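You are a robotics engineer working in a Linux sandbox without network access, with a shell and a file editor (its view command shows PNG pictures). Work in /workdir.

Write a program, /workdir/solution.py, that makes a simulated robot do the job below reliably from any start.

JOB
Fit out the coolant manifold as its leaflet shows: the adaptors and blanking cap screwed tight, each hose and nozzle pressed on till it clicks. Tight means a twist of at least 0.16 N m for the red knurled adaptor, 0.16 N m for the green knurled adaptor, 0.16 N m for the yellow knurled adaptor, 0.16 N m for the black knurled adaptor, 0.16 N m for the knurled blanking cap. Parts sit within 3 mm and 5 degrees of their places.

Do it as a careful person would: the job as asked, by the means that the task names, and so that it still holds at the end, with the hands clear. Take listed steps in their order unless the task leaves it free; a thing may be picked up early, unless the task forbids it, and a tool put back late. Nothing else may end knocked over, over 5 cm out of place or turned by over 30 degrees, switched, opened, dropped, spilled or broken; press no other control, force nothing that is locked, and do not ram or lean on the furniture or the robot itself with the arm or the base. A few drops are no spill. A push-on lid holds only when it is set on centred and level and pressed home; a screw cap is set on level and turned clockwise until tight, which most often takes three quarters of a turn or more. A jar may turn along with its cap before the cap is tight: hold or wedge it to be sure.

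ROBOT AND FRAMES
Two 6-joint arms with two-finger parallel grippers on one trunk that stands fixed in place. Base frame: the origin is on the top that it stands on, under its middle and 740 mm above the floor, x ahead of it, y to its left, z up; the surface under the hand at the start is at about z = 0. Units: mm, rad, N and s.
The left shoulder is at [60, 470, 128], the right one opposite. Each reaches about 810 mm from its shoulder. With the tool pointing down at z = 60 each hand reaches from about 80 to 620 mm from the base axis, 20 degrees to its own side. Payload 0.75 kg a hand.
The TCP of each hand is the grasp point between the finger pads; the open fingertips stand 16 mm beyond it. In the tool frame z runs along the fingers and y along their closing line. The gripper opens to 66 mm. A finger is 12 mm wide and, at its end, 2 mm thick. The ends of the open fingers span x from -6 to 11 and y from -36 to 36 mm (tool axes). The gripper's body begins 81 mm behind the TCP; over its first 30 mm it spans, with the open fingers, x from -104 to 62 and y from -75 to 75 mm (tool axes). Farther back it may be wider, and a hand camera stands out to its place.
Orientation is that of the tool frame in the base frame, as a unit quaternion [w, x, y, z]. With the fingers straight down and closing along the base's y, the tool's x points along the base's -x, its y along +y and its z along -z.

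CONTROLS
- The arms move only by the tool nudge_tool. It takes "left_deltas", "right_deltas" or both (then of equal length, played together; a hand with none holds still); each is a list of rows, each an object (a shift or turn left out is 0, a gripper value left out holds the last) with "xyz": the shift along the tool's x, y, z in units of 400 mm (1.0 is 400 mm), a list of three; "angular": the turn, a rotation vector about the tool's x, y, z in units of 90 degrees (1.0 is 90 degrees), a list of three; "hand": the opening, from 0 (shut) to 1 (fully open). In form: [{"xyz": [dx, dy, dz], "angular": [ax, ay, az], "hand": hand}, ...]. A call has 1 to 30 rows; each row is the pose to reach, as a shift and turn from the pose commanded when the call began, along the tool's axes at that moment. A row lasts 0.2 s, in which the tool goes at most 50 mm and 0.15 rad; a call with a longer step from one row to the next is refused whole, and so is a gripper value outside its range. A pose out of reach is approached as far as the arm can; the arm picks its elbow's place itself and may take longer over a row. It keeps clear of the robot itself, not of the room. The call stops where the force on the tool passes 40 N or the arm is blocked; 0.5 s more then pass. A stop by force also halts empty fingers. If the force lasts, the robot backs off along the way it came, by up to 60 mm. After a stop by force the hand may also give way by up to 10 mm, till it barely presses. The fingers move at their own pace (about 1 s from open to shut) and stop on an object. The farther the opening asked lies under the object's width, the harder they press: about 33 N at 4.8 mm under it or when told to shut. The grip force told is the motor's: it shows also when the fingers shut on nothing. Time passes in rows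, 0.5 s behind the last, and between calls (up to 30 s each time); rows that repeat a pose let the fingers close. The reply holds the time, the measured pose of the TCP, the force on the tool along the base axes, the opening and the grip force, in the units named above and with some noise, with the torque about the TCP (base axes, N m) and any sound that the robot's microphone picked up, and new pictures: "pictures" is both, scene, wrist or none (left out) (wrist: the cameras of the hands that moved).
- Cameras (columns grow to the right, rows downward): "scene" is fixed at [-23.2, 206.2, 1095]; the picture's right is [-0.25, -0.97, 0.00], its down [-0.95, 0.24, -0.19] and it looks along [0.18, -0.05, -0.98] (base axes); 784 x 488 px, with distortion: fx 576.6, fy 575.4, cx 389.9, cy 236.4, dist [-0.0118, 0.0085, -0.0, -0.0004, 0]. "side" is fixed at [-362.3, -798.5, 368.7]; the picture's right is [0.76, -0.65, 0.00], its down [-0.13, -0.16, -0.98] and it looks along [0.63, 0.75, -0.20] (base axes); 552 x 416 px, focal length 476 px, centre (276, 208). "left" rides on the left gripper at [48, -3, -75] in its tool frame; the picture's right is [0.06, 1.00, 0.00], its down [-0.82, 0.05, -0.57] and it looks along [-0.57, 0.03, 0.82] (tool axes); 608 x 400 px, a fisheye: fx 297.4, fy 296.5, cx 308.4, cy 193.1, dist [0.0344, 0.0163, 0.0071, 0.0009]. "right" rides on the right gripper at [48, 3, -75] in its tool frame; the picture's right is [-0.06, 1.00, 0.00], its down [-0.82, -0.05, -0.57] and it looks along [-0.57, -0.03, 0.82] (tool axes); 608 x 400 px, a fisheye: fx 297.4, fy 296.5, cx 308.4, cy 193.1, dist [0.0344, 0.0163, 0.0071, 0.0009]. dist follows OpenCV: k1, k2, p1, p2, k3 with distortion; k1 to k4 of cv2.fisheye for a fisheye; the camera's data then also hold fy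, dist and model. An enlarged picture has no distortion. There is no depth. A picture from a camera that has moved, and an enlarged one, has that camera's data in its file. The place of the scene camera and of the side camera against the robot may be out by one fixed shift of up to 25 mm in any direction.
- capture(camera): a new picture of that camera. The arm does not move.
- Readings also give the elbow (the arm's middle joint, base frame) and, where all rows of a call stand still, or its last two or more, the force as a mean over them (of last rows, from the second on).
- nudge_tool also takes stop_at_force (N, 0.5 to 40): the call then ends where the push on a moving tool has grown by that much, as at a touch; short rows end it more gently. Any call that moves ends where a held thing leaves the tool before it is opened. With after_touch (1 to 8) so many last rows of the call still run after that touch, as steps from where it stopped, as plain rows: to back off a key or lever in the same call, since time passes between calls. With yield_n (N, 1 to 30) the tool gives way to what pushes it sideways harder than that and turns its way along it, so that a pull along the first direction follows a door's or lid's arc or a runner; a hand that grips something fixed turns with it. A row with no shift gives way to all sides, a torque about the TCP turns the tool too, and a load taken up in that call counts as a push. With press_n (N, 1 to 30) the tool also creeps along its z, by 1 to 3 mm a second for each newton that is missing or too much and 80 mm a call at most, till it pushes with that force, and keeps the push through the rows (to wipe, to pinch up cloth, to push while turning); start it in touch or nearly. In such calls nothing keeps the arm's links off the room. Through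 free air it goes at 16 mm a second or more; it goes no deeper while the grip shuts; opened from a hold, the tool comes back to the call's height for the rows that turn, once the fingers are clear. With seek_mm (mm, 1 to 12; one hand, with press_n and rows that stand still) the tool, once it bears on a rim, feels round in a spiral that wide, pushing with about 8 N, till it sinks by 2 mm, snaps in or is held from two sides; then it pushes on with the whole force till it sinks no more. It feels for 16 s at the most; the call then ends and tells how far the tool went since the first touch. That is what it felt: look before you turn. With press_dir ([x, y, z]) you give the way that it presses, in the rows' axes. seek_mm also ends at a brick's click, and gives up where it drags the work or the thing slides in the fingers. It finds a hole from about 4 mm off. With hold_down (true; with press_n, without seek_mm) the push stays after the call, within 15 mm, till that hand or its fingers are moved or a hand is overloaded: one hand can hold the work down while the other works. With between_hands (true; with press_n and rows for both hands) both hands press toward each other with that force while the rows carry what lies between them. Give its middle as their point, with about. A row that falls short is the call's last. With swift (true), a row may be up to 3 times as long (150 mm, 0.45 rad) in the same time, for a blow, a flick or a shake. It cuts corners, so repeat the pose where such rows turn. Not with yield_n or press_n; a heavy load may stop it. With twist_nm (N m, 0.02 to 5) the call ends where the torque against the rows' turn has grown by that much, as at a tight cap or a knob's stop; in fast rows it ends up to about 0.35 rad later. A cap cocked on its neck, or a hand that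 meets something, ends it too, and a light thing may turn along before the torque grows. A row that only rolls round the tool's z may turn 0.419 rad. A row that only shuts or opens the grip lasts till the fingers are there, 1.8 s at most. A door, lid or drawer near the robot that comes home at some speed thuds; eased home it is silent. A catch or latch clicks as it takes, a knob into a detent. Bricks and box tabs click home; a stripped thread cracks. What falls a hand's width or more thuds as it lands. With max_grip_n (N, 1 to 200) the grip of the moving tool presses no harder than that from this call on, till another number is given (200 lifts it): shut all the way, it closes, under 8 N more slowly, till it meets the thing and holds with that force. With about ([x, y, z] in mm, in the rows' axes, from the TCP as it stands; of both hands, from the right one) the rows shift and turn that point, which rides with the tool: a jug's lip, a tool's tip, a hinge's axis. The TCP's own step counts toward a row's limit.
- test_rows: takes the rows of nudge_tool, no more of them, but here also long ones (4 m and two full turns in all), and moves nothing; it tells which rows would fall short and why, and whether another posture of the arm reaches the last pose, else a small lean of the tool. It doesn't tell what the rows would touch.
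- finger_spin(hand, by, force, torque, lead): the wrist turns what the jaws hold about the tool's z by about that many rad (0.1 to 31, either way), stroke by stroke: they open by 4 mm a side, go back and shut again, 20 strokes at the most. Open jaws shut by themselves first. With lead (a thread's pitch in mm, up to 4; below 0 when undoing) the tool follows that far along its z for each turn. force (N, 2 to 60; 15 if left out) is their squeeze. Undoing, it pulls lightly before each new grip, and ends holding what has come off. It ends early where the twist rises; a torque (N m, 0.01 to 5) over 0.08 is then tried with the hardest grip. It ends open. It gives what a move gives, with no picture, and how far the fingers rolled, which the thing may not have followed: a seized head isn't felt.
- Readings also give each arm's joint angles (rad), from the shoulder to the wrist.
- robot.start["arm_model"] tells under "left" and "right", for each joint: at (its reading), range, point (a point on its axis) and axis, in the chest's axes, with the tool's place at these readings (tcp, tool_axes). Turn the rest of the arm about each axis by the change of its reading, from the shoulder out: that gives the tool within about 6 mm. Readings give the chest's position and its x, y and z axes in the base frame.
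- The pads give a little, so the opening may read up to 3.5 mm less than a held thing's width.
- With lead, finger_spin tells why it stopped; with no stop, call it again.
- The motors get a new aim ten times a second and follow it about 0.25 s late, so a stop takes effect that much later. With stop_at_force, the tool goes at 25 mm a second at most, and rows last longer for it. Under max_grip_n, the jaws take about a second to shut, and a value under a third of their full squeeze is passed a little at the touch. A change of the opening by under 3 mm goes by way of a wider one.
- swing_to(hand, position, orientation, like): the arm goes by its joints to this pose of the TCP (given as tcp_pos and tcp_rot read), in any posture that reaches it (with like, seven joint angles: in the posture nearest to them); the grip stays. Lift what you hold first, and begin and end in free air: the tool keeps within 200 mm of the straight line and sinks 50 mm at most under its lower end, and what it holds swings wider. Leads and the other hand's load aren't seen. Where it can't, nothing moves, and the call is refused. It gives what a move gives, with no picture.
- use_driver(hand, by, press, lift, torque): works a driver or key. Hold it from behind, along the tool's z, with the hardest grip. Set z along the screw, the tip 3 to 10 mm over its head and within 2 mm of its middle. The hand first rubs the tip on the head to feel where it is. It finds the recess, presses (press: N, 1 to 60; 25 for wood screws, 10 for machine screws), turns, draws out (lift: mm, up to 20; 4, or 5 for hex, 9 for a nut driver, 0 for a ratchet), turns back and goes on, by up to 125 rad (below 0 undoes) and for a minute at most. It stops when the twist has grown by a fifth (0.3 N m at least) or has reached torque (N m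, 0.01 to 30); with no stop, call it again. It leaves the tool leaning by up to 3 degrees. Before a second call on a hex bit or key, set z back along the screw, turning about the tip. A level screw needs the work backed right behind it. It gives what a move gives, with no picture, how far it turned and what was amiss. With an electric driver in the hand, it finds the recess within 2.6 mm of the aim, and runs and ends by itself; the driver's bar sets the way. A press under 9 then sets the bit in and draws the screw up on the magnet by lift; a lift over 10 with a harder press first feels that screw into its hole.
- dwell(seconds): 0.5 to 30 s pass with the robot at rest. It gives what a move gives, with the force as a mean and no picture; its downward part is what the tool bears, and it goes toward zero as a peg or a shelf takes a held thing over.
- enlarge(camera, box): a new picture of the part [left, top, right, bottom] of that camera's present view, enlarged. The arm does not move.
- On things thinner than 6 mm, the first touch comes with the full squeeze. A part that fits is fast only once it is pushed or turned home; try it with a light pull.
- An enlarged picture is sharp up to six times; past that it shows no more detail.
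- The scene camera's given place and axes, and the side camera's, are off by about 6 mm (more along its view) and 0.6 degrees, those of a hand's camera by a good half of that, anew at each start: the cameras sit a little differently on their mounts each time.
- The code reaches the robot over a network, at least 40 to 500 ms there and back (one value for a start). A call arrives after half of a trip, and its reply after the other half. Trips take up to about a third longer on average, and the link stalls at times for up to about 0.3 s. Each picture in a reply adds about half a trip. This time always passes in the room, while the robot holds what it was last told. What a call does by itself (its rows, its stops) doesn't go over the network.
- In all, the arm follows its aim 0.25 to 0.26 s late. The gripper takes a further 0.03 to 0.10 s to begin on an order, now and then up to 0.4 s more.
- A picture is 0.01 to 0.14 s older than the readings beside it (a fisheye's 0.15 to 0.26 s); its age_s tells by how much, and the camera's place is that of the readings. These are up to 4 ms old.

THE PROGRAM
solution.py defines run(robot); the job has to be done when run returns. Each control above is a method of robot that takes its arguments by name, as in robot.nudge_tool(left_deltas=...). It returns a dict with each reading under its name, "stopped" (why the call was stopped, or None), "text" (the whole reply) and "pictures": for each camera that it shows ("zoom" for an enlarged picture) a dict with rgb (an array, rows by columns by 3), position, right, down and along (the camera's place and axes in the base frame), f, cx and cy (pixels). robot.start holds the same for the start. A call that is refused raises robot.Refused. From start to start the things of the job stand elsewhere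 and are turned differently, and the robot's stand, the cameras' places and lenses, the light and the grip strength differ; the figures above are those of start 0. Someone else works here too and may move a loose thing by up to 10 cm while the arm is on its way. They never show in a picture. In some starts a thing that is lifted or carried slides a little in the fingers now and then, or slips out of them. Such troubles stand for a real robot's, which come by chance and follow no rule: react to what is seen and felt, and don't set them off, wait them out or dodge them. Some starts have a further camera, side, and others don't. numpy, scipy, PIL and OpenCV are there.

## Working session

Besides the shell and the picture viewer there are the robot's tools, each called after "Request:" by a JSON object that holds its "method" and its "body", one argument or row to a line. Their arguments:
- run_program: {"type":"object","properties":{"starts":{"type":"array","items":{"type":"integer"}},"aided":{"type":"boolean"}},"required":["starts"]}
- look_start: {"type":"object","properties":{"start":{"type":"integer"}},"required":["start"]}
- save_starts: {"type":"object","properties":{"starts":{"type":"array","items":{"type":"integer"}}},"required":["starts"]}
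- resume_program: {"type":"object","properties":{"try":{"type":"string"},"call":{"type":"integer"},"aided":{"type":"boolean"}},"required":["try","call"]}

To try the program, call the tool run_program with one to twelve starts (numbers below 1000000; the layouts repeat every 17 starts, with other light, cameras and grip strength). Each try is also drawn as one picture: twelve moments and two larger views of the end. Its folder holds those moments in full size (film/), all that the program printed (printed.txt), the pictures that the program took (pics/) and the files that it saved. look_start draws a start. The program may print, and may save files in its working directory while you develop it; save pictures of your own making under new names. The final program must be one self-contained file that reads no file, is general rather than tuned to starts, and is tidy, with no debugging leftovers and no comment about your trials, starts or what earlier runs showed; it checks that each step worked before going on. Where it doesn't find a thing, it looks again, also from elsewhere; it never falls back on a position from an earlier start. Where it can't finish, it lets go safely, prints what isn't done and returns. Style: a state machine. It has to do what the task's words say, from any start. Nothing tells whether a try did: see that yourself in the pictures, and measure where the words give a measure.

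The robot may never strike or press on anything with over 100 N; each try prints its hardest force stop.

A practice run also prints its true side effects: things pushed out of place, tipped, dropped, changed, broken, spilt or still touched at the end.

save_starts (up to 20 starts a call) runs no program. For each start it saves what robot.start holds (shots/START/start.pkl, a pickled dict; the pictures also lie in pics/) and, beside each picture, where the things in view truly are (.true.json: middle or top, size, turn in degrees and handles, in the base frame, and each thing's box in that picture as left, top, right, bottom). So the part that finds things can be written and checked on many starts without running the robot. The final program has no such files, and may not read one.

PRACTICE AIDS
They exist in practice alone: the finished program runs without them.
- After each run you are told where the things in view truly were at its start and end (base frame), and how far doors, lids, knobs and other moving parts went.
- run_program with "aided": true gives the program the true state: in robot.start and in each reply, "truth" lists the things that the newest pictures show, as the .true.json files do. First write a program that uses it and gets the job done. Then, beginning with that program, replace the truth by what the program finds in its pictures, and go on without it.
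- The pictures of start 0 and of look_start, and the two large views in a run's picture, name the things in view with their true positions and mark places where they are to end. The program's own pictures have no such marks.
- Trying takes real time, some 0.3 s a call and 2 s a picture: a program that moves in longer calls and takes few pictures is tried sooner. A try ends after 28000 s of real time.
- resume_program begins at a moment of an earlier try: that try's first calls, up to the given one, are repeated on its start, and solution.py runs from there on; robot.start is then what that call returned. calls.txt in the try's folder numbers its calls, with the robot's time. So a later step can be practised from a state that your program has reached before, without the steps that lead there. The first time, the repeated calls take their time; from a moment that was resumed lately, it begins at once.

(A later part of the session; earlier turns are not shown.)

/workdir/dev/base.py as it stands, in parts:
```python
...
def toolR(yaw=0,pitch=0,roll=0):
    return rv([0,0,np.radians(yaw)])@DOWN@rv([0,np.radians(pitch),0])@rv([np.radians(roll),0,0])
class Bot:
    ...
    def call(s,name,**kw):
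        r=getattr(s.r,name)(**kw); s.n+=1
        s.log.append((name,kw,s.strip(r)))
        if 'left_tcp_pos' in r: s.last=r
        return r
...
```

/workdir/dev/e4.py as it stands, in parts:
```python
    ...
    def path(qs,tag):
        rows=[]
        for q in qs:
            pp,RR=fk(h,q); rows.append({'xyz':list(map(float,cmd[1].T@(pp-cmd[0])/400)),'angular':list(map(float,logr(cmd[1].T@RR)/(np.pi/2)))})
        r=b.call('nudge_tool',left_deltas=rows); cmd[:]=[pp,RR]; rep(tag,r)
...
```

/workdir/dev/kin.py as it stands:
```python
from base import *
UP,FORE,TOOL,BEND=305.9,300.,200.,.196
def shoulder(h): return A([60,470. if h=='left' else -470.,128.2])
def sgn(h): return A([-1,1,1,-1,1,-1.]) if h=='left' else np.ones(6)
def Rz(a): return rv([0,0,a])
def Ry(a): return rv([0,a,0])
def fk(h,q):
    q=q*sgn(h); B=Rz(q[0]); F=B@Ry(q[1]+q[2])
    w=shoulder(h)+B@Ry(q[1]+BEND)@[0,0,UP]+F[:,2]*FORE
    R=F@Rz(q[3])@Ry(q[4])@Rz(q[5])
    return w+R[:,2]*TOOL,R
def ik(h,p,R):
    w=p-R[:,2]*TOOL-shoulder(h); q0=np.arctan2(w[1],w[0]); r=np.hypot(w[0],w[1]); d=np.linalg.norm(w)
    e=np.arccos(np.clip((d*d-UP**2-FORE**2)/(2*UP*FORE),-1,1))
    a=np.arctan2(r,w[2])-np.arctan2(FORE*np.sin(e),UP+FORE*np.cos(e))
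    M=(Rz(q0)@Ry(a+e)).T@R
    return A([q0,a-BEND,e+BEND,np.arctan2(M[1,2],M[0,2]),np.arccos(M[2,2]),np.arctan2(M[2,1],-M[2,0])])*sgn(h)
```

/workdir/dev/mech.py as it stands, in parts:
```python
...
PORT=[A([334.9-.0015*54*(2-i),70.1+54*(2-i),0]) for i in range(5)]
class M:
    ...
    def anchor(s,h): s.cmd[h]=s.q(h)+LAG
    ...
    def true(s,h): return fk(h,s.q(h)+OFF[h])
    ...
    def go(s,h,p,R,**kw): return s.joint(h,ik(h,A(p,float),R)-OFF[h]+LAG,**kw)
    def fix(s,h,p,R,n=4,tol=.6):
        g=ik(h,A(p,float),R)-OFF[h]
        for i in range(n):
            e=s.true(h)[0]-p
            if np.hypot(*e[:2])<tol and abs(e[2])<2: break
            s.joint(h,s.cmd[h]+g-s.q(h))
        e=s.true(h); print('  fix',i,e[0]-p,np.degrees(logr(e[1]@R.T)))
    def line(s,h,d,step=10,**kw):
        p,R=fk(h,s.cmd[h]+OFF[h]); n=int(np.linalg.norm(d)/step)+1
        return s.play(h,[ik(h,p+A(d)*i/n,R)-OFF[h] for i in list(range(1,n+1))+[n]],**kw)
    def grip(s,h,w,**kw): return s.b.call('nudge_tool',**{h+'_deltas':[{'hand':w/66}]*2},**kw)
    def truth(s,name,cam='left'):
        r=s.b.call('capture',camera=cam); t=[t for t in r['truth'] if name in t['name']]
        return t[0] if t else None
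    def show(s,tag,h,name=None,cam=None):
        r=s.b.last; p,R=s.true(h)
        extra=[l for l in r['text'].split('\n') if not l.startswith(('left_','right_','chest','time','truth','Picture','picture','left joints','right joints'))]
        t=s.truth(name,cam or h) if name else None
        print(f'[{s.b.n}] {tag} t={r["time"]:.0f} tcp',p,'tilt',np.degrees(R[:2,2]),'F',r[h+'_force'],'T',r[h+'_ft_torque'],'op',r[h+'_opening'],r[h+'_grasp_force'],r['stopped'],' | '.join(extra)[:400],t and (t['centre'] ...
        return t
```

Request:
{"method": "resume_program", "body": {
  "try": "runs/011_start5",
  "call": 24,
  "aided": true
}}

```text
start 5: the program ran to its end; ended at 236 s after 33 calls; force stops 1, the hardest at 40 N; side effects: none; picture: runs/012_start5/film.png
truly, at the start (base frame, mm): red knurled adaptor middle [180.0, -31.0, 16.0], turned 19.0 degrees; longest hose middle [369.0, -126.0, 60.0], turned -87.0 degrees; cone nozzle middle [481.0, -232.0, 18.0], turned -171.0 degrees; green knurled adaptor middle [270.0, 383.0, 16.0], turned -107.0 degrees; medium hose middle [450.0, 9.0, 30.0], turned 29.0 degrees; needle nozzle middle [292.0, 103.0, 25.0], turned -14.0 degrees; yellow knurled adaptor middle [465.0, 133.0, 16.0], turned -59.0 degrees; short hose middle [237.0, 144.0, 22.0], turned 83.0 degrees; flare nozzle middle [414.0, 89.0, 18.0], turned 130.0 degrees; black knurled adaptor middle [225.0, 188.0, 16.0], turned -36.0 degrees; long hose middle [227.0, 55.0, 39.0], turned -53.0 degrees; stub nozzle middle [214.0, -249.0, 11.0], turned 14.0 degrees; knurled blanking cap middle [173.0, 207.0, 9.0], turned 150.0 degrees; brass bush middle [375.0, -415.0, 26.0], turned -90.0 degrees; wheel arbor middle [455.0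, -335.0, 104.0], turned -90.0 degrees; knurled nut middle [455.0, -415.0, 20.0], turned -90.0 degrees
truly, at the end (base frame, mm): red knurled adaptor middle [180.0, -31.0, 16.0], turned 19.0 degrees; longest hose middle [369.0, -126.0, 60.0], turned -87.0 degrees; cone nozzle middle [481.0, -232.0, 18.0], turned -171.0 degrees; green knurled adaptor middle [335.0, 124.0, 58.0], turned -107.0 degrees; medium hose middle [450.0, 9.0, 30.0], turned 29.0 degrees; needle nozzle middle [292.0, 103.0, 25.0], turned -14.0 degrees; yellow knurled adaptor middle [465.0, 133.0, 16.0], turned -59.0 degrees; short hose middle [335.0, 124.0, 86.0], turned 70.0 degrees; flare nozzle middle [414.0, 89.0, 18.0], turned 130.0 degrees; black knurled adaptor middle [225.0, 188.0, 16.0], turned -36.0 degrees; long hose middle [227.0, 55.0, 39.0], turned -53.0 degrees; stub nozzle middle [214.0, -249.0, 11.0], turned 14.0 degrees; knurled blanking cap middle [173.0, 207.0, 9.0], turned 150.0 degrees; brass bush middle [375.0, -415.0, 26.0], turned -90.0 degrees; wheel arbor middle [455.0, -335.0, 104.0], turned -90.0 degrees; knurled nut middle [455.0, -415.0, 20.0], turned -90.0 degrees
  fix 2 [ 0.2  0.2 -1.4] [ 0.   0.  -0.3]
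[7] down t=191 tcp [237.  143.2  20.3] tilt [ 0.  -0.1] F [-0.1, -1.2, 2.9] T [0.24, 0.05, -0.01] op 44.5 0.1 None  ([237.0, 144.0, 22.0], 0, 83.0)
[9] shut t=193 tcp [236.  143.2  19.7] tilt [-0.2 -0.2] F [0.6, -0.2, 5.5] T [0.21, 0.01, 0.05] op 20.1 33.2 None  ([237.0, 145.0, 22.0], 0, 82.0)
[11] lifted t=196 tcp [234.1 146.8 138.8] tilt [-1.   1.4] F [-0.3, -0.4, -4.0] T [-0.19, -0.05, -0.02] op 20.1 32.9 None  ([235.0, 148.0, 141.0], 2, 82.0)
in hand [-0.8  1.3 -2.2]
  fix 1 [0.1 0.2 0.8] [ 0.1 -0.  -0. ]
[15] gap t=202 tcp [334.  123.  100.1] tilt [0.  0.1] F [0.8, -1.2, 2.9] T [0.12, 0.18, 0.01] op 20.1 33.2 None  ([335.0, 124.0, 102.0], 0, 83.0)
[17] press5 t=206 tcp [334.4 122.7  84.9] tilt [0.2 0.1] F [-0.4, 1.3, 3.9] T [-0.17, -0.02, -0.02] op 20.1 32.8 None  ([335.0, 124.0, 86.0], 0, 83.0)
[19] press10 t=210 tcp [334.7 122.6  84.8] tilt [ 0.3 -0.1] F [-2.3, 3.1, 11.9] T [0.12, 0.23, 0.03] op 20.1 32.9 None  ([335.0, 124.0, 86.0], 0, 83.0)
[21] press15 t=214 tcp [334.8 122.6  84.7] tilt [ 0.3 -0.2] F [-1.4, 1.1, 17.5] T [0.21, 0.26, 0.02] op 20.1 32.9 None  ([335.0, 124.0, 86.0], 0, 82.0)
[23] press20 t=218 tcp [334.8 122.6  84.6] tilt [ 0.5 -0.3] F [-4.4, 4.4, 21.8] T [0.21, 0.23, 0.06] op 20.1 32.7 None  ([336.0, 124.0, 86.0], 0, 82.0)
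[25] press25 t=222 tcp [335.  122.6  82.5] tilt [ 0.8 -0.6] F [-6.2, 8.4, 25.4] T [0.25, 0.21, 0.08] op 19.7 33.6 None  ([336.0, 124.0, 86.0], 1, 77.0)
[27] press30 t=226 tcp [336.1 122.7  77.8] tilt [ 1.2 -1.1] F [-1.6, 0.6, 4.1] T [-0.11, -0.15, -0.03] op 19.6 32.9 stopped in row 12 (left hand): the force on the tool passed its limit at 40 N (the readings are from after the stop); the commanded pose is now the measured one stops so far: 1, the hardest at 40 N | stopped in row 12 (left hand): the force on the tool passed its limit at 40 N (the readings are from after the stop); the commanded pose is now the measured one ([335.0, 124.0, 86.0], 1, 73.0)
[29] pull t=228 tcp [335.4 123.6  78.9] tilt [ 0.9 -0.8] F [-1.4, 1.1, -3.2] T [-0.12, -0.15, -0.01] op 19.6 32.5 None stops so far: 1, the hardest at 40 N ([335.0, 125.0, 88.0], 1, 73.0)
[33] up t=235 tcp [336.2 123.1 126.8] tilt [ 0.6 -0.2] F [0.3, -1.0, -3.4] T [-0.09, -0.17, -0.04] op 44.5 0.0 None stops so far: 1, the hardest at 40 N ([335.0, 124.0, 86.0], 0, 70.0)
```

View /workdir/runs/012_start5/film.png

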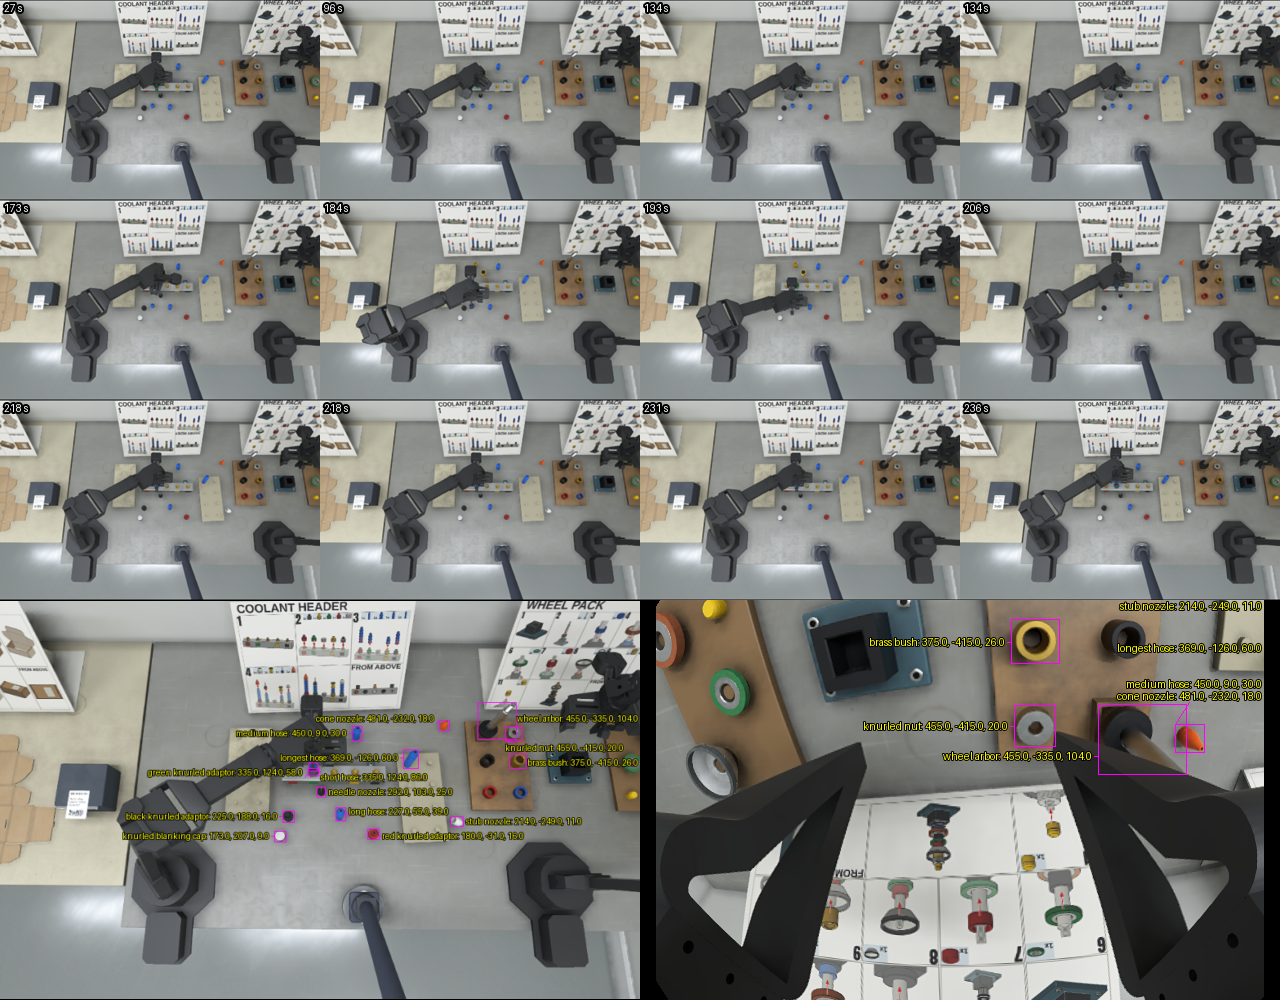

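```bash
cd /workdir; cat runs/012_start5/calls.txt | tail -36; ls runs/012_start5/pics | grep png
```

```text
22 173.5 s finger_spin
23 173.9 s capture
24 176.6 s nudge_tool
25 178.3 s nudge_tool
26 183.6 s nudge_tool
27 185.7 s nudge_tool
28 187.0 s nudge_tool
29 188.3 s nudge_tool
30 190.7 s nudge_tool
31 191.0 s capture
32 193.0 s nudge_tool
33 193.4 s capture
34 196.1 s nudge_tool
35 196.5 s capture
36 198.6 s nudge_tool
37 200.6 s nudge_tool
38 201.8 s nudge_tool
39 202.3 s capture
40 205.9 s nudge_tool
41 206.2 s capture
42 209.8 s nudge_tool
43 210.3 s capture
44 213.8 s nudge_tool
45 214.2 s capture
46 217.7 s nudge_tool
47 218.1 s capture
48 221.6 s nudge_tool
49 222.0 s capture
50 226.0 s nudge_tool
51 226.4 s capture
52 228.5 s nudge_tool
53 228.9 s capture
54 231.1 s nudge_tool
55 232.8 s nudge_tool
56 235.3 s nudge_tool
57 235.7 s capture
042_left.png
044_left.png
047_left.png
051_left.png
054_left.png
056_left.png
058_left.png
061_left.png
063_left.png
065_left.png
067_left.png
072_left.png
```

```bash
cd /workdir; cat > solution.py <<'E'
import sys; sys.path.insert(0,'/workdir/dev')
from mech import *
def run(robot):
    m=M(robot); h='left'; R=toolR(0); N='short'
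    print([k for k in robot.start if not k.startswith(('left','right'))], robot.start['text'][-200:])
    p0=m.true(h)[0]
    m.line(h,[0,0,25],3); m.show('pull',h,N)
    m.fix(h,p0+[0,0,12],R)
    r=m.b.call('nudge_tool',left_deltas=[{}]*12,press_n=8); m.show('press',h,N); m.anchor(h)
    m.grip(h,45); m.line(h,[0,0,60]); m.show('up',h,N); m.grip(h,0)
    g=PORT[1]+[3,0,108+16+10]; m.go(h,g,R,step=10); m.fix(h,g,R); m.show('over',h,N)
    for f in (5,15,20,25,30):
        r=m.b.call('nudge_tool',left_deltas=[{}]*12,press_n=f); m.show('press%d'%f,h,N)
        if 'click' in r['text']: break
    m.anchor(h); m.line(h,[0,0,30]); m.show('up',h,N)
E
```

```text
(no output)
```

Request:
{"method": "resume_program", "body": {
  "try": "runs/012_start5",
  "call": 44,
  "aided": true
}}

```text
start 5: the program ran to its end; ended at 263 s after 30 calls; force stops 0; side effects: ch green adaptor is still touched; picture: runs/013_start5/film.png
truly, at the start (base frame, mm): red knurled adaptor middle [180.0, -31.0, 16.0], turned 19.0 degrees; longest hose middle [369.0, -126.0, 60.0], turned -87.0 degrees; cone nozzle middle [481.0, -232.0, 18.0], turned -171.0 degrees; green knurled adaptor middle [270.0, 383.0, 16.0], turned -107.0 degrees; medium hose middle [450.0, 9.0, 30.0], turned 29.0 degrees; needle nozzle middle [292.0, 103.0, 25.0], turned -14.0 degrees; yellow knurled adaptor middle [465.0, 133.0, 16.0], turned -59.0 degrees; short hose middle [237.0, 144.0, 22.0], turned 83.0 degrees; flare nozzle middle [414.0, 89.0, 18.0], turned 130.0 degrees; black knurled adaptor middle [225.0, 188.0, 16.0], turned -36.0 degrees; long hose middle [227.0, 55.0, 39.0], turned -53.0 degrees; stub nozzle middle [214.0, -249.0, 11.0], turned 14.0 degrees; knurled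 blanking cap middle [173.0, 207.0, 9.0], turned 150.0 degrees; brass bush middle [375.0, -415.0, 26.0], turned -90.0 degrees; wheel arbor middle [455.0, -335.0, 104.0], turned -90.0 degrees; knurled nut middle [455.0, -415.0, 20.0], turned -90.0 degrees
truly, at the end (base frame, mm): red knurled adaptor middle [180.0, -31.0, 16.0], turned 19.0 degrees; longest hose middle [369.0, -126.0, 60.0], turned -87.0 degrees; cone nozzle middle [481.0, -232.0, 18.0], turned -171.0 degrees; green knurled adaptor middle [335.0, 124.0, 58.0], turned -107.0 degrees; medium hose middle [450.0, 9.0, 30.0], turned 29.0 degrees; needle nozzle middle [292.0, 103.0, 25.0], turned -14.0 degrees; yellow knurled adaptor middle [465.0, 133.0, 16.0], turned -59.0 degrees; short hose middle [276.0, 205.0, 10.0], turned 22.0 degrees; flare nozzle middle [414.0, 89.0, 18.0], turned 130.0 degrees; black knurled adaptor middle [225.0, 188.0, 16.0], turned -36.0 degrees; long hose middle [227.0, 55.0, 39.0], turned -53.0 degrees; stub nozzle middle [214.0, -249.0, 11.0], turned 14.0 degrees; knurled blanking cap middle [173.0, 207.0, 9.0], turned 150.0 degrees; brass bush middle [375.0, -415.0, 26.0], turned -90.0 degrees; wheel arbor middle [455.0, -335.0, 104.0], turned -90.0 degrees; fittings board middle [350.0, 295.0, 9.0], turned -90.0 degrees
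['stopped', 'text', 'time', 'chest position', 'chest axes', 'truth', 'pictures', 'arm_model'] w: [99.0, -470.1, 431.0]
left joints allow a turn about the tool's z of: [4.014, -2.094]
chest position: [0.0, 0.0, 128.0]
chest axes: [[1.0, 0.0, 0.0002], [0.0, 1.0, 0.0001], [-0.0002, -0.0001, 1.0]]
[2] pull t=217 tcp [332.7 124.7  94. ] tilt [-0.7  1.1] F [-0.3, 2.4, -3.0] T [-0.12, -0.11, 0.02] op 19.6 33.2 None  ([334.0, 126.0, 94.0], 1, 73.0)
  fix 3 [ 1.  -1.3  2.3] [-0.4 -0.4  0.2]
[8] press t=226 tcp [335.3 122.6  91.6] tilt [ 0.9 -0.9] F [-1.7, -0.3, 7.6] T [0.23, 0.18, 0.03] op 19.6 32.9 None  ([337.0, 123.0, 91.0], 2, 73.0)
[11] up t=231 tcp [336.1 123.1 133.9] tilt [-0.3  0.5] F [0.2, -0.1, -3.6] T [-0.21, -0.06, 0.02] op 44.5 0.0 None  ([335.0, 124.0, 86.0], 0, 71.0)
  fix 3 [ 0.2 -1.8 -1.6] [-0.2 -0.1 -0.1]
[18] over t=240 tcp [338.  122.3 132.4] tilt [ 0.1 -0.2] F [2.7, -1.8, -0.7] T [0.11, 0.18, -0.01] op 0.0 26.0 None  ([335.0, 124.0, 86.0], 0, 71.0)
[20] press5 t=244 tcp [339.7 118.4 125.2] tilt [ 1.3 -1.7] F [0.9, -2.0, 6.6] T [-0.12, 0.0, -0.05] op 0.0 25.5 None  ([335.0, 123.0, 87.0], 3, 71.0)
[22] press15 t=248 tcp [339.7 113.3 124.4] tilt [ 2.2 -3. ] F [2.6, -6.2, 16.4] T [0.13, 0.23, -0.01] op 0.0 25.9 None  ([335.0, 121.0, 87.0], 11, 71.0)
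[24] press20 t=252 tcp [337.5 105.1 121.8] tilt [ 3.  -4.6] F [1.7, -9.4, 20.5] T [0.03, 0.17, 0.02] op 0.0 24.8 None  ([334.0, 116.0, 86.0], 25, 70.0)
[26] press25 t=256 tcp [334.2  92.6 113.7] tilt [ 4.  -6.8] F [1.4, -15.8, 26.1] T [-0.08, 0.16, 0.01] op 0.0 25.2 None  ([332.0, 108.0, 83.0], 46, 65.0)
[28] press30 t=260 tcp [337.2 100.2  53.7] tilt [ 2.8 -4.3] F [-5.9, -1.8, 36.7] T [0.32, 0.64, 0.02] op 0.0 25.5 None  ([276.0, 205.0, 10.0], 93, 22.0)
[30] up t=262 tcp [336.9 100.9  54.3] tilt [ 1.8 -3. ] F [3.5, -15.8, -10.0] T [-0.13, 0.0, -0.13] op 0.0 25.3 None  ([276.0, 205.0, 10.0], 93, 22.0)
```

```bash
cd /workdir; cat >> dev/mech.py <<'E'
    def pick(s,h,N,xy,R,z,w=45,top=170):
        s.go(h,[*xy,top],R,hand=w/66); s.line(h,[0,0,z+50-top],20); s.fix(h,A([*xy,z+50.]),R); s.line(h,[0,0,-50])
        s.grip(h,0); s.line(h,[0,0,top-z],20); t=s.show('lifted',h,N)
        p,Rt=s.true(h); return Rt.T@(A(t['centre'])-p)
    def over(s,h,N,c,R,off,top=170):
        g=A(c,float)-R@off; s.go(h,[*g[:2],top],R); s.go(h,g,R,step=15); s.fix(h,g,R); s.show('gap',h,N)
    def press(s,h,N,f,n=12,**kw):
        r=s.b.call('nudge_tool',**{h+'_deltas':[{}]*n},press_n=f,**kw); s.show('press%d'%f,h,N); s.anchor(h); return r
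    def spin(s,h,N):
        for i in range(4):
            r=s.b.call('finger_spin',hand=h,by=12,lead=1.5,torque=.25); s.show('spin',h,N)
            if r['stopped']: break
        s.anchor(h)
E
cat > solution.py <<'E'
import sys; sys.path.insert(0,'/workdir/dev')
from mech import *
def run(robot):
    m=M(robot); h='left'; R=toolR(0); N='black'
    off=m.pick(h,N,(225,188),R,20)
    m.over(h,N,PORT[4]+[0,0,75],R,off)
    m.press(h,N,8); m.spin(h,N); m.line(h,[0,0,110],20)
    N='long h'
    off=m.pick(h,N,(227,55),R,20+17.5)
    m.over(h,N,PORT[4]+[0,0,80+39],R,off)
    for f in (5,10,15,20,24):
        r=m.press(h,N,f)
        if 'click' in r['text']: break
    m.line(h,[0,0,20],3); m.show('pull',h,N)
E
```

```text
(no output)
```

Request:
{"method": "run_program", "body": {
  "starts": [5],
  "aided": true
}}

```text
start 5: the program ran to its end; ended at 133 s after 52 calls; force stops 1, the hardest at 54 N; side effects: ch black hose is still touched; picture: runs/014_start5/film.png
truly, at the start (base frame, mm): red knurled adaptor middle [180.0, -31.0, 16.0], turned 19.0 degrees; longest hose middle [369.0, -126.0, 60.0], turned -87.0 degrees; cone nozzle middle [481.0, -232.0, 18.0], turned -171.0 degrees; green knurled adaptor middle [270.0, 383.0, 16.0], turned -107.0 degrees; medium hose middle [450.0, 9.0, 30.0], turned 29.0 degrees; needle nozzle middle [292.0, 103.0, 25.0], turned -14.0 degrees; yellow knurled adaptor middle [465.0, 133.0, 16.0], turned -59.0 degrees; short hose middle [237.0, 144.0, 22.0], turned 83.0 degrees; flare nozzle middle [414.0, 89.0, 18.0], turned 130.0 degrees; black knurled adaptor middle [225.0, 188.0, 16.0], turned -36.0 degrees; long hose middle [227.0, 55.0, 39.0], turned -53.0 degrees; stub nozzle middle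 [214.0, -249.0, 11.0], turned 14.0 degrees; knurled blanking cap middle [173.0, 207.0, 9.0], turned 150.0 degrees; brass bush middle [375.0, -415.0, 26.0], turned -90.0 degrees; wheel arbor middle [455.0, -335.0, 104.0], turned -90.0 degrees; knurled nut middle [455.0, -415.0, 20.0], turned -90.0 degrees
truly, at the end (base frame, mm): red knurled adaptor middle [180.0, -31.0, 16.0], turned 19.0 degrees; longest hose middle [369.0, -126.0, 60.0], turned -87.0 degrees; cone nozzle middle [481.0, -232.0, 18.0], turned -171.0 degrees; green knurled adaptor middle [270.0, 383.0, 16.0], turned -107.0 degrees; medium hose middle [450.0, 9.0, 30.0], turned 29.0 degrees; needle nozzle middle [292.0, 103.0, 25.0], turned -14.0 degrees; yellow knurled adaptor middle [465.0, 133.0, 16.0], turned -59.0 degrees; short hose middle [238.0, 141.0, 22.0], turned 83.0 degrees; flare nozzle middle [414.0, 89.0, 18.0], turned 130.0 degrees; black knurled adaptor middle [335.0, -38.0, 61.0], turned 106.0 degrees; long hose middle [273.0, 78.0, 39.0], turned -47.0 degrees; stub nozzle middle [214.0, -249.0, 11.0], turned 14.0 degrees; knurled blanking cap middle [173.0, 207.0, 9.0], turned 150.0 degrees; brass bush middle [375.0, -415.0, 26.0], turned -90.0 degrees; wheel arbor middle [455.0, -335.0, 104.0], turned -90.0 degrees; knurled nut middle [455.0, -415.0, 20.0], turned -90.0 degrees
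ifted t=18 tcp [228.4 185.6 164.4] tilt [-0.7  0.6] F [1.0, -0.3, -4.7] T [-0.14, -0.11, -0.05] op 24.8 32.8 None  ([226.0, 187.0, 156.0], 1, -36.0)
  fix 3 [-0.4 -0.6 -3.2] [ 0.2  0.  -0. ]
[17] gap t=31 tcp [336.9 -39.8  80.2] tilt [-0.   0.2] F [3.9, -6.4, 1.2] T [0.19, 0.13, -0.03] op 24.8 33.1 None  ([334.0, -39.0, 71.0], 1, -36.0)
[19] press8 t=35 tcp [338.2 -39.3  71.2] tilt [ 0.2 -0.2] F [4.3, -9.2, 10.1] T [0.28, 0.19, -0.02] op 24.8 33.2 None  ([335.0, -38.0, 62.0], 0, -36.0)
[21] spin t=68 tcp [334.  -35.2  57.6] tilt [0.1 1.6] F [-3.8, 7.6, -3.3] T [-0.15, -0.06, 0.03] op 24.7 12.7 the arm has no room for the strokes fingers rolled: 3.892 | strokes: 5 | stopped: the arm has no room for the strokes ([335.0, -38.0, 61.0], 0, 104.0)
STOP stopped in row 5 (left hand): the force on the tool passed its limit at 54 N (the readings are from after the stop); the commanded pose is now the measured one
  fix 3 [-0.3 -0.6  0.8] [-0.1  0.   0.2]
[33] lifted t=96 tcp [227.8  52.9 159.4] tilt [-0.4  1.2] F [0.3, -1.6, -3.8] T [-0.16, -0.05, 0.0] op 18.7 32.7 None stops so far: 1, the hardest at 54 N ([227.0, 54.0, 156.0], 2, -52.0)
  fix 3 [-64.8 116.6 -42.8] [-0.7  0.6  2.8]
[40] gap t=110 tcp [271.   77.7  79.7] tilt [-0.6 -0.8] F [4.2, -7.7, -1.0] T [0.19, 0.05, -0.01] op 18.7 32.8 None stops so far: 1, the hardest at 54 N ([270.0, 79.0, 76.0], 1, -49.0)
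[42] press5 t=114 tcp [272.3  75.6  57.2] tilt [ 0.1 -2. ] F [0.9, -1.6, 2.0] T [0.14, 0.14, 0.02] op 18.7 32.9 None stops so far: 1, the hardest at 54 N ([272.0, 77.0, 54.0], 2, -49.0)
[44] press10 t=118 tcp [273.2  74.8  42.8] tilt [ 0.3 -2.5] F [-1.4, 2.2, 11.1] T [0.31, 0.24, 0.06] op 18.5 32.9 None stops so far: 1, the hardest at 54 N ([273.0, 76.0, 39.0], 1, -49.0)
[46] press15 t=122 tcp [273.6  74.   42.5] tilt [ 0.5 -2.6] F [-1.5, 0.9, 18.3] T [0.44, 0.3, 0.06] op 18.5 32.9 None stops so far: 1, the hardest at 54 N ([273.0, 75.0, 39.0], 2, -49.0)
[48] press20 t=126 tcp [274.6  72.5  42.3] tilt [ 0.7 -3.1] F [-2.7, 3.1, 20.4] T [0.5, 0.29, 0.08] op 18.7 33.0 None stops so far: 1, the hardest at 54 N ([274.0, 74.0, 39.0], 1, -48.0)
[50] press24 t=129 tcp [275.4  71.3  42.1] tilt [ 1.  -3.4] F [-2.5, 2.9, 23.1] T [0.43, 0.24, 0.07] op 19.0 33.1 None stops so far: 1, the hardest at 54 N ([275.0, 72.0, 39.0], 0, -48.0)
[52] pull t=132 tcp [273.3  76.9  41.7] tilt [ 0.  -1.7] F [-4.1, 4.3, -1.2] T [-0.17, -0.08, 0.01] op 18.5 33.3 None stops so far: 1, the hardest at 54 N ([273.0, 78.0, 39.0], 1, -47.0)
```

```bash
cd /workdir; sed -i 's/top=170/top=150/g' dev/mech.py; cat > solution.py <<'E'
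import sys; sys.path.insert(0,'/workdir/dev')
from mech import *
def run(robot):
    m=M(robot); h='left'; R=toolR(0); N='yellow'
    off=m.pick(h,N,(465,133),R,20)
    m.over(h,N,PORT[3]+[0,0,75],R,off)
    m.press(h,N,8); m.spin(h,N); m.grip(h,45); m.line(h,[0,0,80],20)
    N='short h'
    off=m.pick(h,N,(237,144),R,20)
    m.over(h,N,PORT[3]+[0,0,80+21.5],R,off)
    for f in (5,10,15,20,24):
        r=m.press(h,N,f)
        if 'click' in r['text']: break
    m.line(h,[0,0,20],3); m.show('pull',h,N)
E
```

```text
(no output)
```

Request:
{"method": "run_program", "body": {
  "starts": [5],
  "aided": true
}}

```text
start 5: the program ran to its end; ended at 147 s after 52 calls; force stops 0; side effects: ch yellow hose is still touched; picture: runs/015_start5/film.png
truly, at the start (base frame, mm): red knurled adaptor middle [180.0, -31.0, 16.0], turned 19.0 degrees; longest hose middle [369.0, -126.0, 60.0], turned -87.0 degrees; cone nozzle middle [481.0, -232.0, 18.0], turned -171.0 degrees; green knurled adaptor middle [270.0, 383.0, 16.0], turned -107.0 degrees; medium hose middle [450.0, 9.0, 30.0], turned 29.0 degrees; needle nozzle middle [292.0, 103.0, 25.0], turned -14.0 degrees; yellow knurled adaptor middle [465.0, 133.0, 16.0], turned -59.0 degrees; short hose middle [237.0, 144.0, 22.0], turned 83.0 degrees; flare nozzle middle [414.0, 89.0, 18.0], turned 130.0 degrees; black knurled adaptor middle [225.0, 188.0, 16.0], turned -36.0 degrees; long hose middle [227.0, 55.0, 39.0], turned -53.0 degrees; stub nozzle middle [214.0, -249.0, 11.0], turned 14.0 degrees; knurled blanking cap middle [173.0, 207.0, 9.0], turned 150.0 degrees; brass bush middle [375.0, -415.0, 26.0], turned -90.0 degrees; wheel arbor middle [455.0, -335.0, 104.0],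 turned -90.0 degrees; knurled nut middle [455.0, -415.0, 20.0], turned -90.0 degrees
truly, at the end (base frame, mm): red knurled adaptor middle [180.0, -31.0, 16.0], turned 19.0 degrees; longest hose middle [369.0, -126.0, 60.0], turned -87.0 degrees; cone nozzle middle [481.0, -232.0, 18.0], turned -171.0 degrees; green knurled adaptor middle [270.0, 383.0, 16.0], turned -107.0 degrees; medium hose middle [450.0, 9.0, 30.0], turned 29.0 degrees; needle nozzle middle [292.0, 103.0, 25.0], turned -14.0 degrees; yellow knurled adaptor middle [335.0, 16.0, 60.0], turned -53.0 degrees; short hose middle [335.0, 16.0, 89.0], turned 74.0 degrees; flare nozzle middle [414.0, 89.0, 18.0], turned 130.0 degrees; black knurled adaptor middle [225.0, 188.0, 16.0], turned -36.0 degrees; long hose middle [227.0, 55.0, 39.0], turned -53.0 degrees; stub nozzle middle [214.0, -249.0, 11.0], turned 14.0 degrees; knurled blanking cap middle [173.0, 207.0, 9.0], turned 150.0 degrees; brass bush middle [375.0, -415.0, 26.0], turned -90.0 degrees; wheel arbor middle [455.0, -335.0, 104.0], turned -90.0 degrees; knurled nut middle [455.0, -415.0, 20.0], turned -90.0 degrees
  fix 3 [ 0.4  0.1 -0.3] [-0.1  0.1 -0. ]
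[9] lifted t=16 tcp [468.2 130.1 136.7] tilt [-1.1  0.8] F [-1.9, 0.0, -4.5] T [-0.14, -0.14, 0.02] op 25.0 33.2 None  ([467.0, 131.0, 128.0], 2, -60.0)
  fix 3 [ 0.1  0.8 -2.7] [-0.2 -0.1  0.2]
[16] gap t=26 tcp [336.1  16.2  81.1] tilt [ 0.1 -0.2] F [6.8, -11.2, -0.1] T [0.15, 0.16, 0.0] op 25.0 33.4 None  ([334.0, 17.0, 72.0], 0, -59.0)
[18] press8 t=30 tcp [336.5  15.1  70.6] tilt [ 0.8 -1.3] F [1.3, -3.4, 10.2] T [0.39, 0.25, 0.01] op 25.0 33.7 None  ([335.0, 16.0, 62.0], 0, -59.0)
[20] spin t=82 tcp [335.3  16.5  71. ] tilt [ 0.2 -0.2] F [3.4, -6.4, 5.0] T [0.18, 0.21, 0.11] op 25.2 12.2 the arm has no room for the strokes fingers rolled: 6.039 | strokes: 6 | stopped: the arm has no room for the strokes ([335.0, 16.0, 60.0], 0, -44.0)
  fix 3 [-0.4 -0.1 -0.6] [ 0.2  0.3 -0.1]
[33] lifted t=112 tcp [237.1 142.3 141.8] tilt [-0.9  1.3] F [-0.2, 0.5, -4.3] T [-0.19, -0.05, 0.02] op 20.1 32.9 None  ([236.0, 143.0, 140.0], 2, 82.0)
  fix 3 [ 0.9  0.4 -0.5] [ 0.2 -0.   0.1]
[40] gap t=123 tcp [336.9  15.9 102.9] tilt [0.  0.2] F [-2.0, 4.2, -0.1] T [0.05, 0.12, -0.01] op 20.1 32.9 None  ([335.0, 17.0, 100.0], 1, 83.0)
[42] press5 t=127 tcp [336.7  14.6  92.1] tilt [ 0.3 -0.2] F [-3.2, 3.3, 9.5] T [0.06, 0.21, 0.02] op 20.1 32.4 None heard: snap ([335.0, 16.0, 89.0], 0, 82.0)
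[44] press10 t=131 tcp [336.6  14.7  92. ] tilt [ 0.4 -0.3] F [-1.7, 1.1, 11.9] T [0.22, 0.22, -0.01] op 19.9 33.5 None  ([335.0, 16.0, 89.0], 0, 80.0)
[46] press15 t=135 tcp [336.5  14.7  92.1] tilt [ 0.5 -0.6] F [-1.9, 2.7, 18.1] T [0.32, 0.23, 0.07] op 19.9 33.1 None  ([335.0, 16.0, 89.0], 0, 79.0)
[48] press20 t=139 tcp [336.6  14.8  91.8] tilt [ 0.8 -0.8] F [-5.0, 7.4, 23.0] T [0.48, 0.3, 0.05] op 19.7 33.0 None  ([335.0, 16.0, 89.0], 0, 78.0)
[50] press24 t=143 tcp [337.2  15.1  91.2] tilt [ 0.9 -1.1] F [-4.6, 9.0, 25.0] T [0.44, 0.3, 0.02] op 19.7 33.2 None  ([335.0, 16.0, 89.0], 0, 74.0)
[52] pull t=146 tcp [337.4  14.9  91.1] tilt [ 0.4 -0. ] F [-7.5, 11.4, 2.0] T [-0.17, -0.08, -0.02] op 19.7 33.5 None  ([335.0, 16.0, 89.0], 0, 74.0)
```

```bash
cd /workdir; sed -n 15,21p runs/015_start5/calls.txt; cat >> dev/mech.py <<'E'
def txt(r,h='left'): print('   ',r[h+'_joint angles'],[l for l in r['text'].split('\n') if 'allow' in l and h in l])
E
cat > solution.py <<'E'
import sys; sys.path.insert(0,'/workdir/dev')
from mech import *
def run(robot):
    m=M(robot); h='left'; N='yellow'; txt(robot.start)
    for i in range(7):
        r=m.b.call('finger_spin',hand=h,by=3,lead=1.5,torque=.25); m.show('spin',h,N); txt(r)
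        if r['stopped'] and 'twist' in r['stopped']: break
E
```

```text
15 26.2 s nudge_tool
16 26.6 s capture
17 30.1 s nudge_tool
18 30.5 s capture
19 82.3 s finger_spin
20 82.8 s capture
21 84.5 s nudge_tool
```

Request:
{"method": "resume_program", "body": {
  "try": "runs/015_start5",
  "call": 17,
  "aided": true
}}

```text
start 5: the program ran to its end; ended at 261 s after 14 calls; force stops 0; side effects: ch yellow adaptor is still touched; picture: runs/016_start5/film.png
truly, at the start (base frame, mm): red knurled adaptor middle [180.0, -31.0, 16.0], turned 19.0 degrees; longest hose middle [369.0, -126.0, 60.0], turned -87.0 degrees; cone nozzle middle [481.0, -232.0, 18.0], turned -171.0 degrees; green knurled adaptor middle [270.0, 383.0, 16.0], turned -107.0 degrees; medium hose middle [450.0, 9.0, 30.0], turned 29.0 degrees; needle nozzle middle [292.0, 103.0, 25.0], turned -14.0 degrees; yellow knurled adaptor middle [465.0, 133.0, 16.0], turned -59.0 degrees; short hose middle [237.0, 144.0, 22.0], turned 83.0 degrees; flare nozzle middle [414.0, 89.0, 18.0], turned 130.0 degrees; black knurled adaptor middle [225.0, 188.0, 16.0], turned -36.0 degrees; long hose middle [227.0, 55.0, 39.0], turned -53.0 degrees; stub nozzle middle [214.0, -249.0, 11.0], turned 14.0 degrees; knurled blanking cap middle [173.0, 207.0, 9.0], turned 150.0 degrees; brass bush middle [375.0, -415.0, 26.0], turned -90.0 degrees; wheel arbor middle [455.0, -335.0, 104.0], turned -90.0 degrees; knurled nut middle [455.0, -415.0, 20.0], turned -90.0 degrees
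truly, at the end (base frame, mm): red knurled adaptor middle [180.0, -31.0, 16.0], turned 19.0 degrees; longest hose middle [369.0, -126.0, 60.0], turned -87.0 degrees; cone nozzle middle [481.0, -232.0, 18.0], turned -171.0 degrees; green knurled adaptor middle [270.0, 383.0, 16.0], turned -107.0 degrees; medium hose middle [450.0, 9.0, 30.0], turned 29.0 degrees; needle nozzle middle [292.0, 103.0, 25.0], turned -14.0 degrees; yellow knurled adaptor middle [335.0, 16.0, 58.0], turned 124.0 degrees; short hose middle [237.0, 144.0, 22.0], turned 83.0 degrees; flare nozzle middle [414.0, 89.0, 18.0], turned 130.0 degrees; black knurled adaptor middle [225.0, 188.0, 16.0], turned -36.0 degrees; long hose middle [227.0, 55.0, 39.0], turned -53.0 degrees; stub nozzle middle [214.0, -249.0, 11.0], turned 14.0 degrees; knurled blanking cap middle [173.0, 207.0, 9.0], turned 150.0 degrees; brass bush middle [375.0, -415.0, 26.0], turned -90.0 degrees; hose board middle [280.0, -160.0, 10.0], turned -87.0 degrees; wheel arbor middle [455.0, -335.0, 104.0], turned -90.0 degrees
    [1.047, 0.675, 0.0, 1.087, -0.058, 1.354, 1.091] ["left joints allow a turn about the tool's z of: [4.014, -1.92]"]
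[2] spin t=38 tcp [336.6  14.6  67.5] tilt [ 1.  -1.6] F [-0.3, 3.1, 0.7] T [-0.15, -0.04, -0.01] op 40.3 0.2 None fingers rolled: 3.002 | strokes: 2 ([335.0, 16.0, 61.0], 0, 130.0)
    [1.049, 0.677, 0.0, 1.096, -0.059, 1.339, -1.902] []
[4] spin t=73 tcp [335.8  15.4  64.6] tilt [ 0.9 -1.1] F [4.2, -6.5, 0.1] T [0.09, 0.1, 0.04] op 59.3 0.0 None fingers rolled: 3.002 | strokes: 3 ([335.0, 16.0, 60.0], 0, -40.0)
    [1.051, 0.679, 0.0, 1.101, -0.061, 1.337, -2.222] []
[6] spin t=136 tcp [334.   15.4  67.7] tilt [ 0.7 -0.7] F [1.3, -3.7, 0.2] T [0.06, 0.07, 0.0] op 65.5 0.0 None fingers rolled: 3.002 | strokes: 4 ([335.0, 16.0, 60.0], 0, 150.0)
    [1.052, 0.679, 0.0, 1.093, -0.063, 1.354, -2.035] []
[8] spin t=170 tcp [336.3  15.2  72.3] tilt [ 0.4 -0.7] F [-2.3, 3.7, 0.4] T [-0.05, -0.02, 0.01] op 60.2 0.0 None fingers rolled: 3.002 | strokes: 3 ([335.0, 16.0, 59.0], 0, -20.0)
    [1.047, 0.684, 0.0, 1.068, -0.058, 1.377, -1.845] []
[10] spin t=199 tcp [335.1  15.8  72.8] tilt [1.5 0.5] F [3.3, -6.4, 3.0] T [0.06, 0.28, 0.11] op 24.8 13.4 the arm has no room for the strokes fingers rolled: 0.925 | strokes: 4 | stopped: the arm has no room for the strokes ([335.0, 16.0, 59.0], 0, -70.0)
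    [1.059, 0.684, 0.0, 1.065, -0.086, 1.388, -3.039] []
[12] spin t=241 tcp [336.2  14.6  76.3] tilt [1.8 0.2] F [0.2, 0.0, -0.3] T [-0.16, -0.09, -0.01] op 58.7 0.0 None fingers rolled: 3.002 | strokes: 4 ([335.0, 16.0, 58.0], 0, 125.0)
    [1.059, 0.684, 0.0, 1.054, -0.089, 1.393, -2.646] []
[14] spin t=260 tcp [335.5  12.3  79. ] tilt [ 1.7 -0.1] F [-0.9, 1.7, 0.5] T [-0.09, -0.03, 0.01] op 13.8 16.0 the grip shut on nothing fingers rolled: 0.0 | strokes: 0 | stopped: the grip shut on nothing ([335.0, 16.0, 58.0], 0, 124.0)
    [1.061, 0.686, 0.0, 1.042, -0.082, 1.4, -0.557] []
```

```bash
cd /workdir; cat > solution.py <<'E'
import sys; sys.path.insert(0,'/workdir/dev')
from mech import *
def run(robot):
    m=M(robot); h='left'; N='yellow'
    for d,tl,seek in (((2,0),0,0),((0,2),0,0),((-3,0),0,0),((0,-3),0,0),((0,4),0,0),((0,0),4,0),((0,0),-7,0),((0,4),0,5),((-5,0),0,6)):
        R=toolR(0,tl)
        t=m.truth(N); p,Rt=m.true(h); off=Rt.T@(A(t['centre'])-p)
        g=PORT[3]+[*d,72]-R@off
        m.go(h,g+[0,0,25],R); m.go(h,g,R,step=8); m.fix(h,g,R,n=3); t0=m.truth(N)
        r=m.b.call('nudge_tool',left_deltas=[{}]*12,press_n=8,**({'seek_mm':seek} if seek else {})); t=m.truth(N)
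        print(d,tl,seek,t0['centre'],t0['tilt'],'->',t['centre'],t['tilt'],m.true(h)[0],r['stopped'],r['text'].split('\n')[-1][:150] if seek else '')
        m.anchor(h); m.line(h,[0,0,30],8)
E
sed -i "s/e=s.true(h); print('  fix'/e=s.true(h); 0 and print('  fix'/" dev/mech.py
```

```text
(no output)
```

Request:
{"method": "resume_program", "body": {
  "try": "runs/015_start5",
  "call": 15,
  "aided": true
}}

```text
start 5: the program ran to its end; ended at 186 s after 90 calls; force stops 0; side effects: ch yellow adaptor is still touched; picture: runs/017_start5/film.png
truly, at the start (base frame, mm): red knurled adaptor middle [180.0, -31.0, 16.0], turned 19.0 degrees; longest hose middle [369.0, -126.0, 60.0], turned -87.0 degrees; cone nozzle middle [481.0, -232.0, 18.0], turned -171.0 degrees; green knurled adaptor middle [270.0, 383.0, 16.0], turned -107.0 degrees; medium hose middle [450.0, 9.0, 30.0], turned 29.0 degrees; needle nozzle middle [292.0, 103.0, 25.0], turned -14.0 degrees; yellow knurled adaptor middle [465.0, 133.0, 16.0], turned -59.0 degrees; short hose middle [237.0, 144.0, 22.0], turned 83.0 degrees; flare nozzle middle [414.0, 89.0, 18.0], turned 130.0 degrees; black knurled adaptor middle [225.0, 188.0, 16.0], turned -36.0 degrees; long hose middle [227.0, 55.0, 39.0], turned -53.0 degrees; stub nozzle middle [214.0, -249.0, 11.0], turned 14.0 degrees; knurled blanking cap middle [173.0, 207.0, 9.0], turned 150.0 degrees; brass bush middle [375.0, -415.0, 26.0], turned -90.0 degrees; wheel arbor middle [455.0, -335.0, 104.0], turned -90.0 degrees; knurled nut middle [455.0, -415.0, 20.0], turned -90.0 degrees
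truly, at the end (base frame, mm): red knurled adaptor middle [180.0, -31.0, 16.0], turned 19.0 degrees; longest hose middle [369.0, -126.0, 60.0], turned -87.0 degrees; cone nozzle middle [481.0, -232.0, 18.0], turned -171.0 degrees; green knurled adaptor middle [270.0, 383.0, 16.0], turned -107.0 degrees; medium hose middle [450.0, 9.0, 30.0], turned 29.0 degrees; needle nozzle middle [292.0, 103.0, 25.0], turned -14.0 degrees; yellow knurled adaptor middle [321.0, 12.0, 80.0], turned -58.0 degrees; short hose middle [237.0, 144.0, 22.0], turned 83.0 degrees; flare nozzle middle [414.0, 89.0, 18.0], turned 130.0 degrees; black knurled adaptor middle [225.0, 188.0, 16.0], turned -36.0 degrees; long hose middle [227.0, 55.0, 39.0], turned -53.0 degrees; stub nozzle middle [214.0, -249.0, 11.0], turned 14.0 degrees; knurled blanking cap middle [173.0, 207.0, 9.0], turned 150.0 degrees; brass bush middle [375.0, -415.0, 26.0], turned -90.0 degrees; hose board middle [280.0, -160.0, 10.0], turned -87.0 degrees; wheel arbor middle [455.0, -335.0, 104.0], turned -90.0 degrees
(2, 0) 0 0 [338.0, 17.0, 71.0] 0 -> [342.0, 16.0, 66.0] 13 [342.7  15.5  74.1] None 
(0, 2) 0 0 [335.0, 19.0, 69.0] 14 -> [335.0, 19.0, 69.0] 13 [335.7  17.5  77.3] None 
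(-3, 0) 0 0 [332.0, 15.0, 70.0] 13 -> [334.0, 12.0, 69.0] 10 [334.5  11.4  77. ] None 
(0, -3) 0 0 [335.0, 13.0, 69.0] 11 -> [337.0, 12.0, 68.0] 10 [337.8  11.3  76.5] None 
(0, 4) 0 0 [335.0, 22.0, 69.0] 11 -> [337.0, 18.0, 67.0] 10 [337.8  17.5  76.1] None 
(0, 0) 4 0 [336.0, 15.0, 69.0] 15 -> [338.0, 15.0, 62.0] 14 [339.7  14.4  70.6] None 
(0, 0) -7 0 [335.0, 18.0, 68.0] 4 -> [335.0, 16.0, 62.0] 0 [335.5  15.3  70. ] None 
(0, 4) 0 5 [335.0, 21.0, 70.0] 7 -> [335.0, 16.0, 62.0] 0 [336.4  15.3  67.8] None chest axes: [[1.0, 0.0, 0.0001], [0.0, 1.0, 0.0], [-0.0001, 0.0, 1.0]]
(-5, 0) 0 6 [329.0, 15.0, 70.0] 0 -> [333.0, 11.0, 67.0] 1 [334.   10.6  73. ] None chest axes: [[1.0, 0.0, 0.0001], [0.0, 1.0, 0.0], [-0.0001, 0.0, 1.0]]
```

```bash
cd /workdir; cat > solution.py <<'E'
import sys; sys.path.insert(0,'/workdir/dev')
from mech import *
def run(robot):
    m=M(robot); h='left'; N='yellow'
    def roll(a,step=.35,**kw):
        n=int(np.ceil(abs(a)/step))
        return m.b.call('nudge_tool',left_deltas=[{'angular':[0,0,float(a*i/n/(np.pi/2))]} for i in range(1,n+1)],**kw)
    def q6(): return m.b.last['left_joint angles'][6]
    for i in range(6):
        r=roll(q6()+2.6,press_n=3,twist_nm=.22); m.show('roll %.2f'%q6(),h,N)
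        if r['stopped']: break
        m.grip(h,36); roll(q6()-2.6,.41); m.show('back',h); m.grip(h,0)
    for tw in (.15,.3,.6):
        m.grip(h,36); roll(q6()-1,.41); m.grip(h,0); m.show('shut %.2f'%q6(),h)
        r=roll(1.,.05,twist_nm=tw); m.show('roll %.2f'%q6(),h,N)
E
```

```text
(no output)
```

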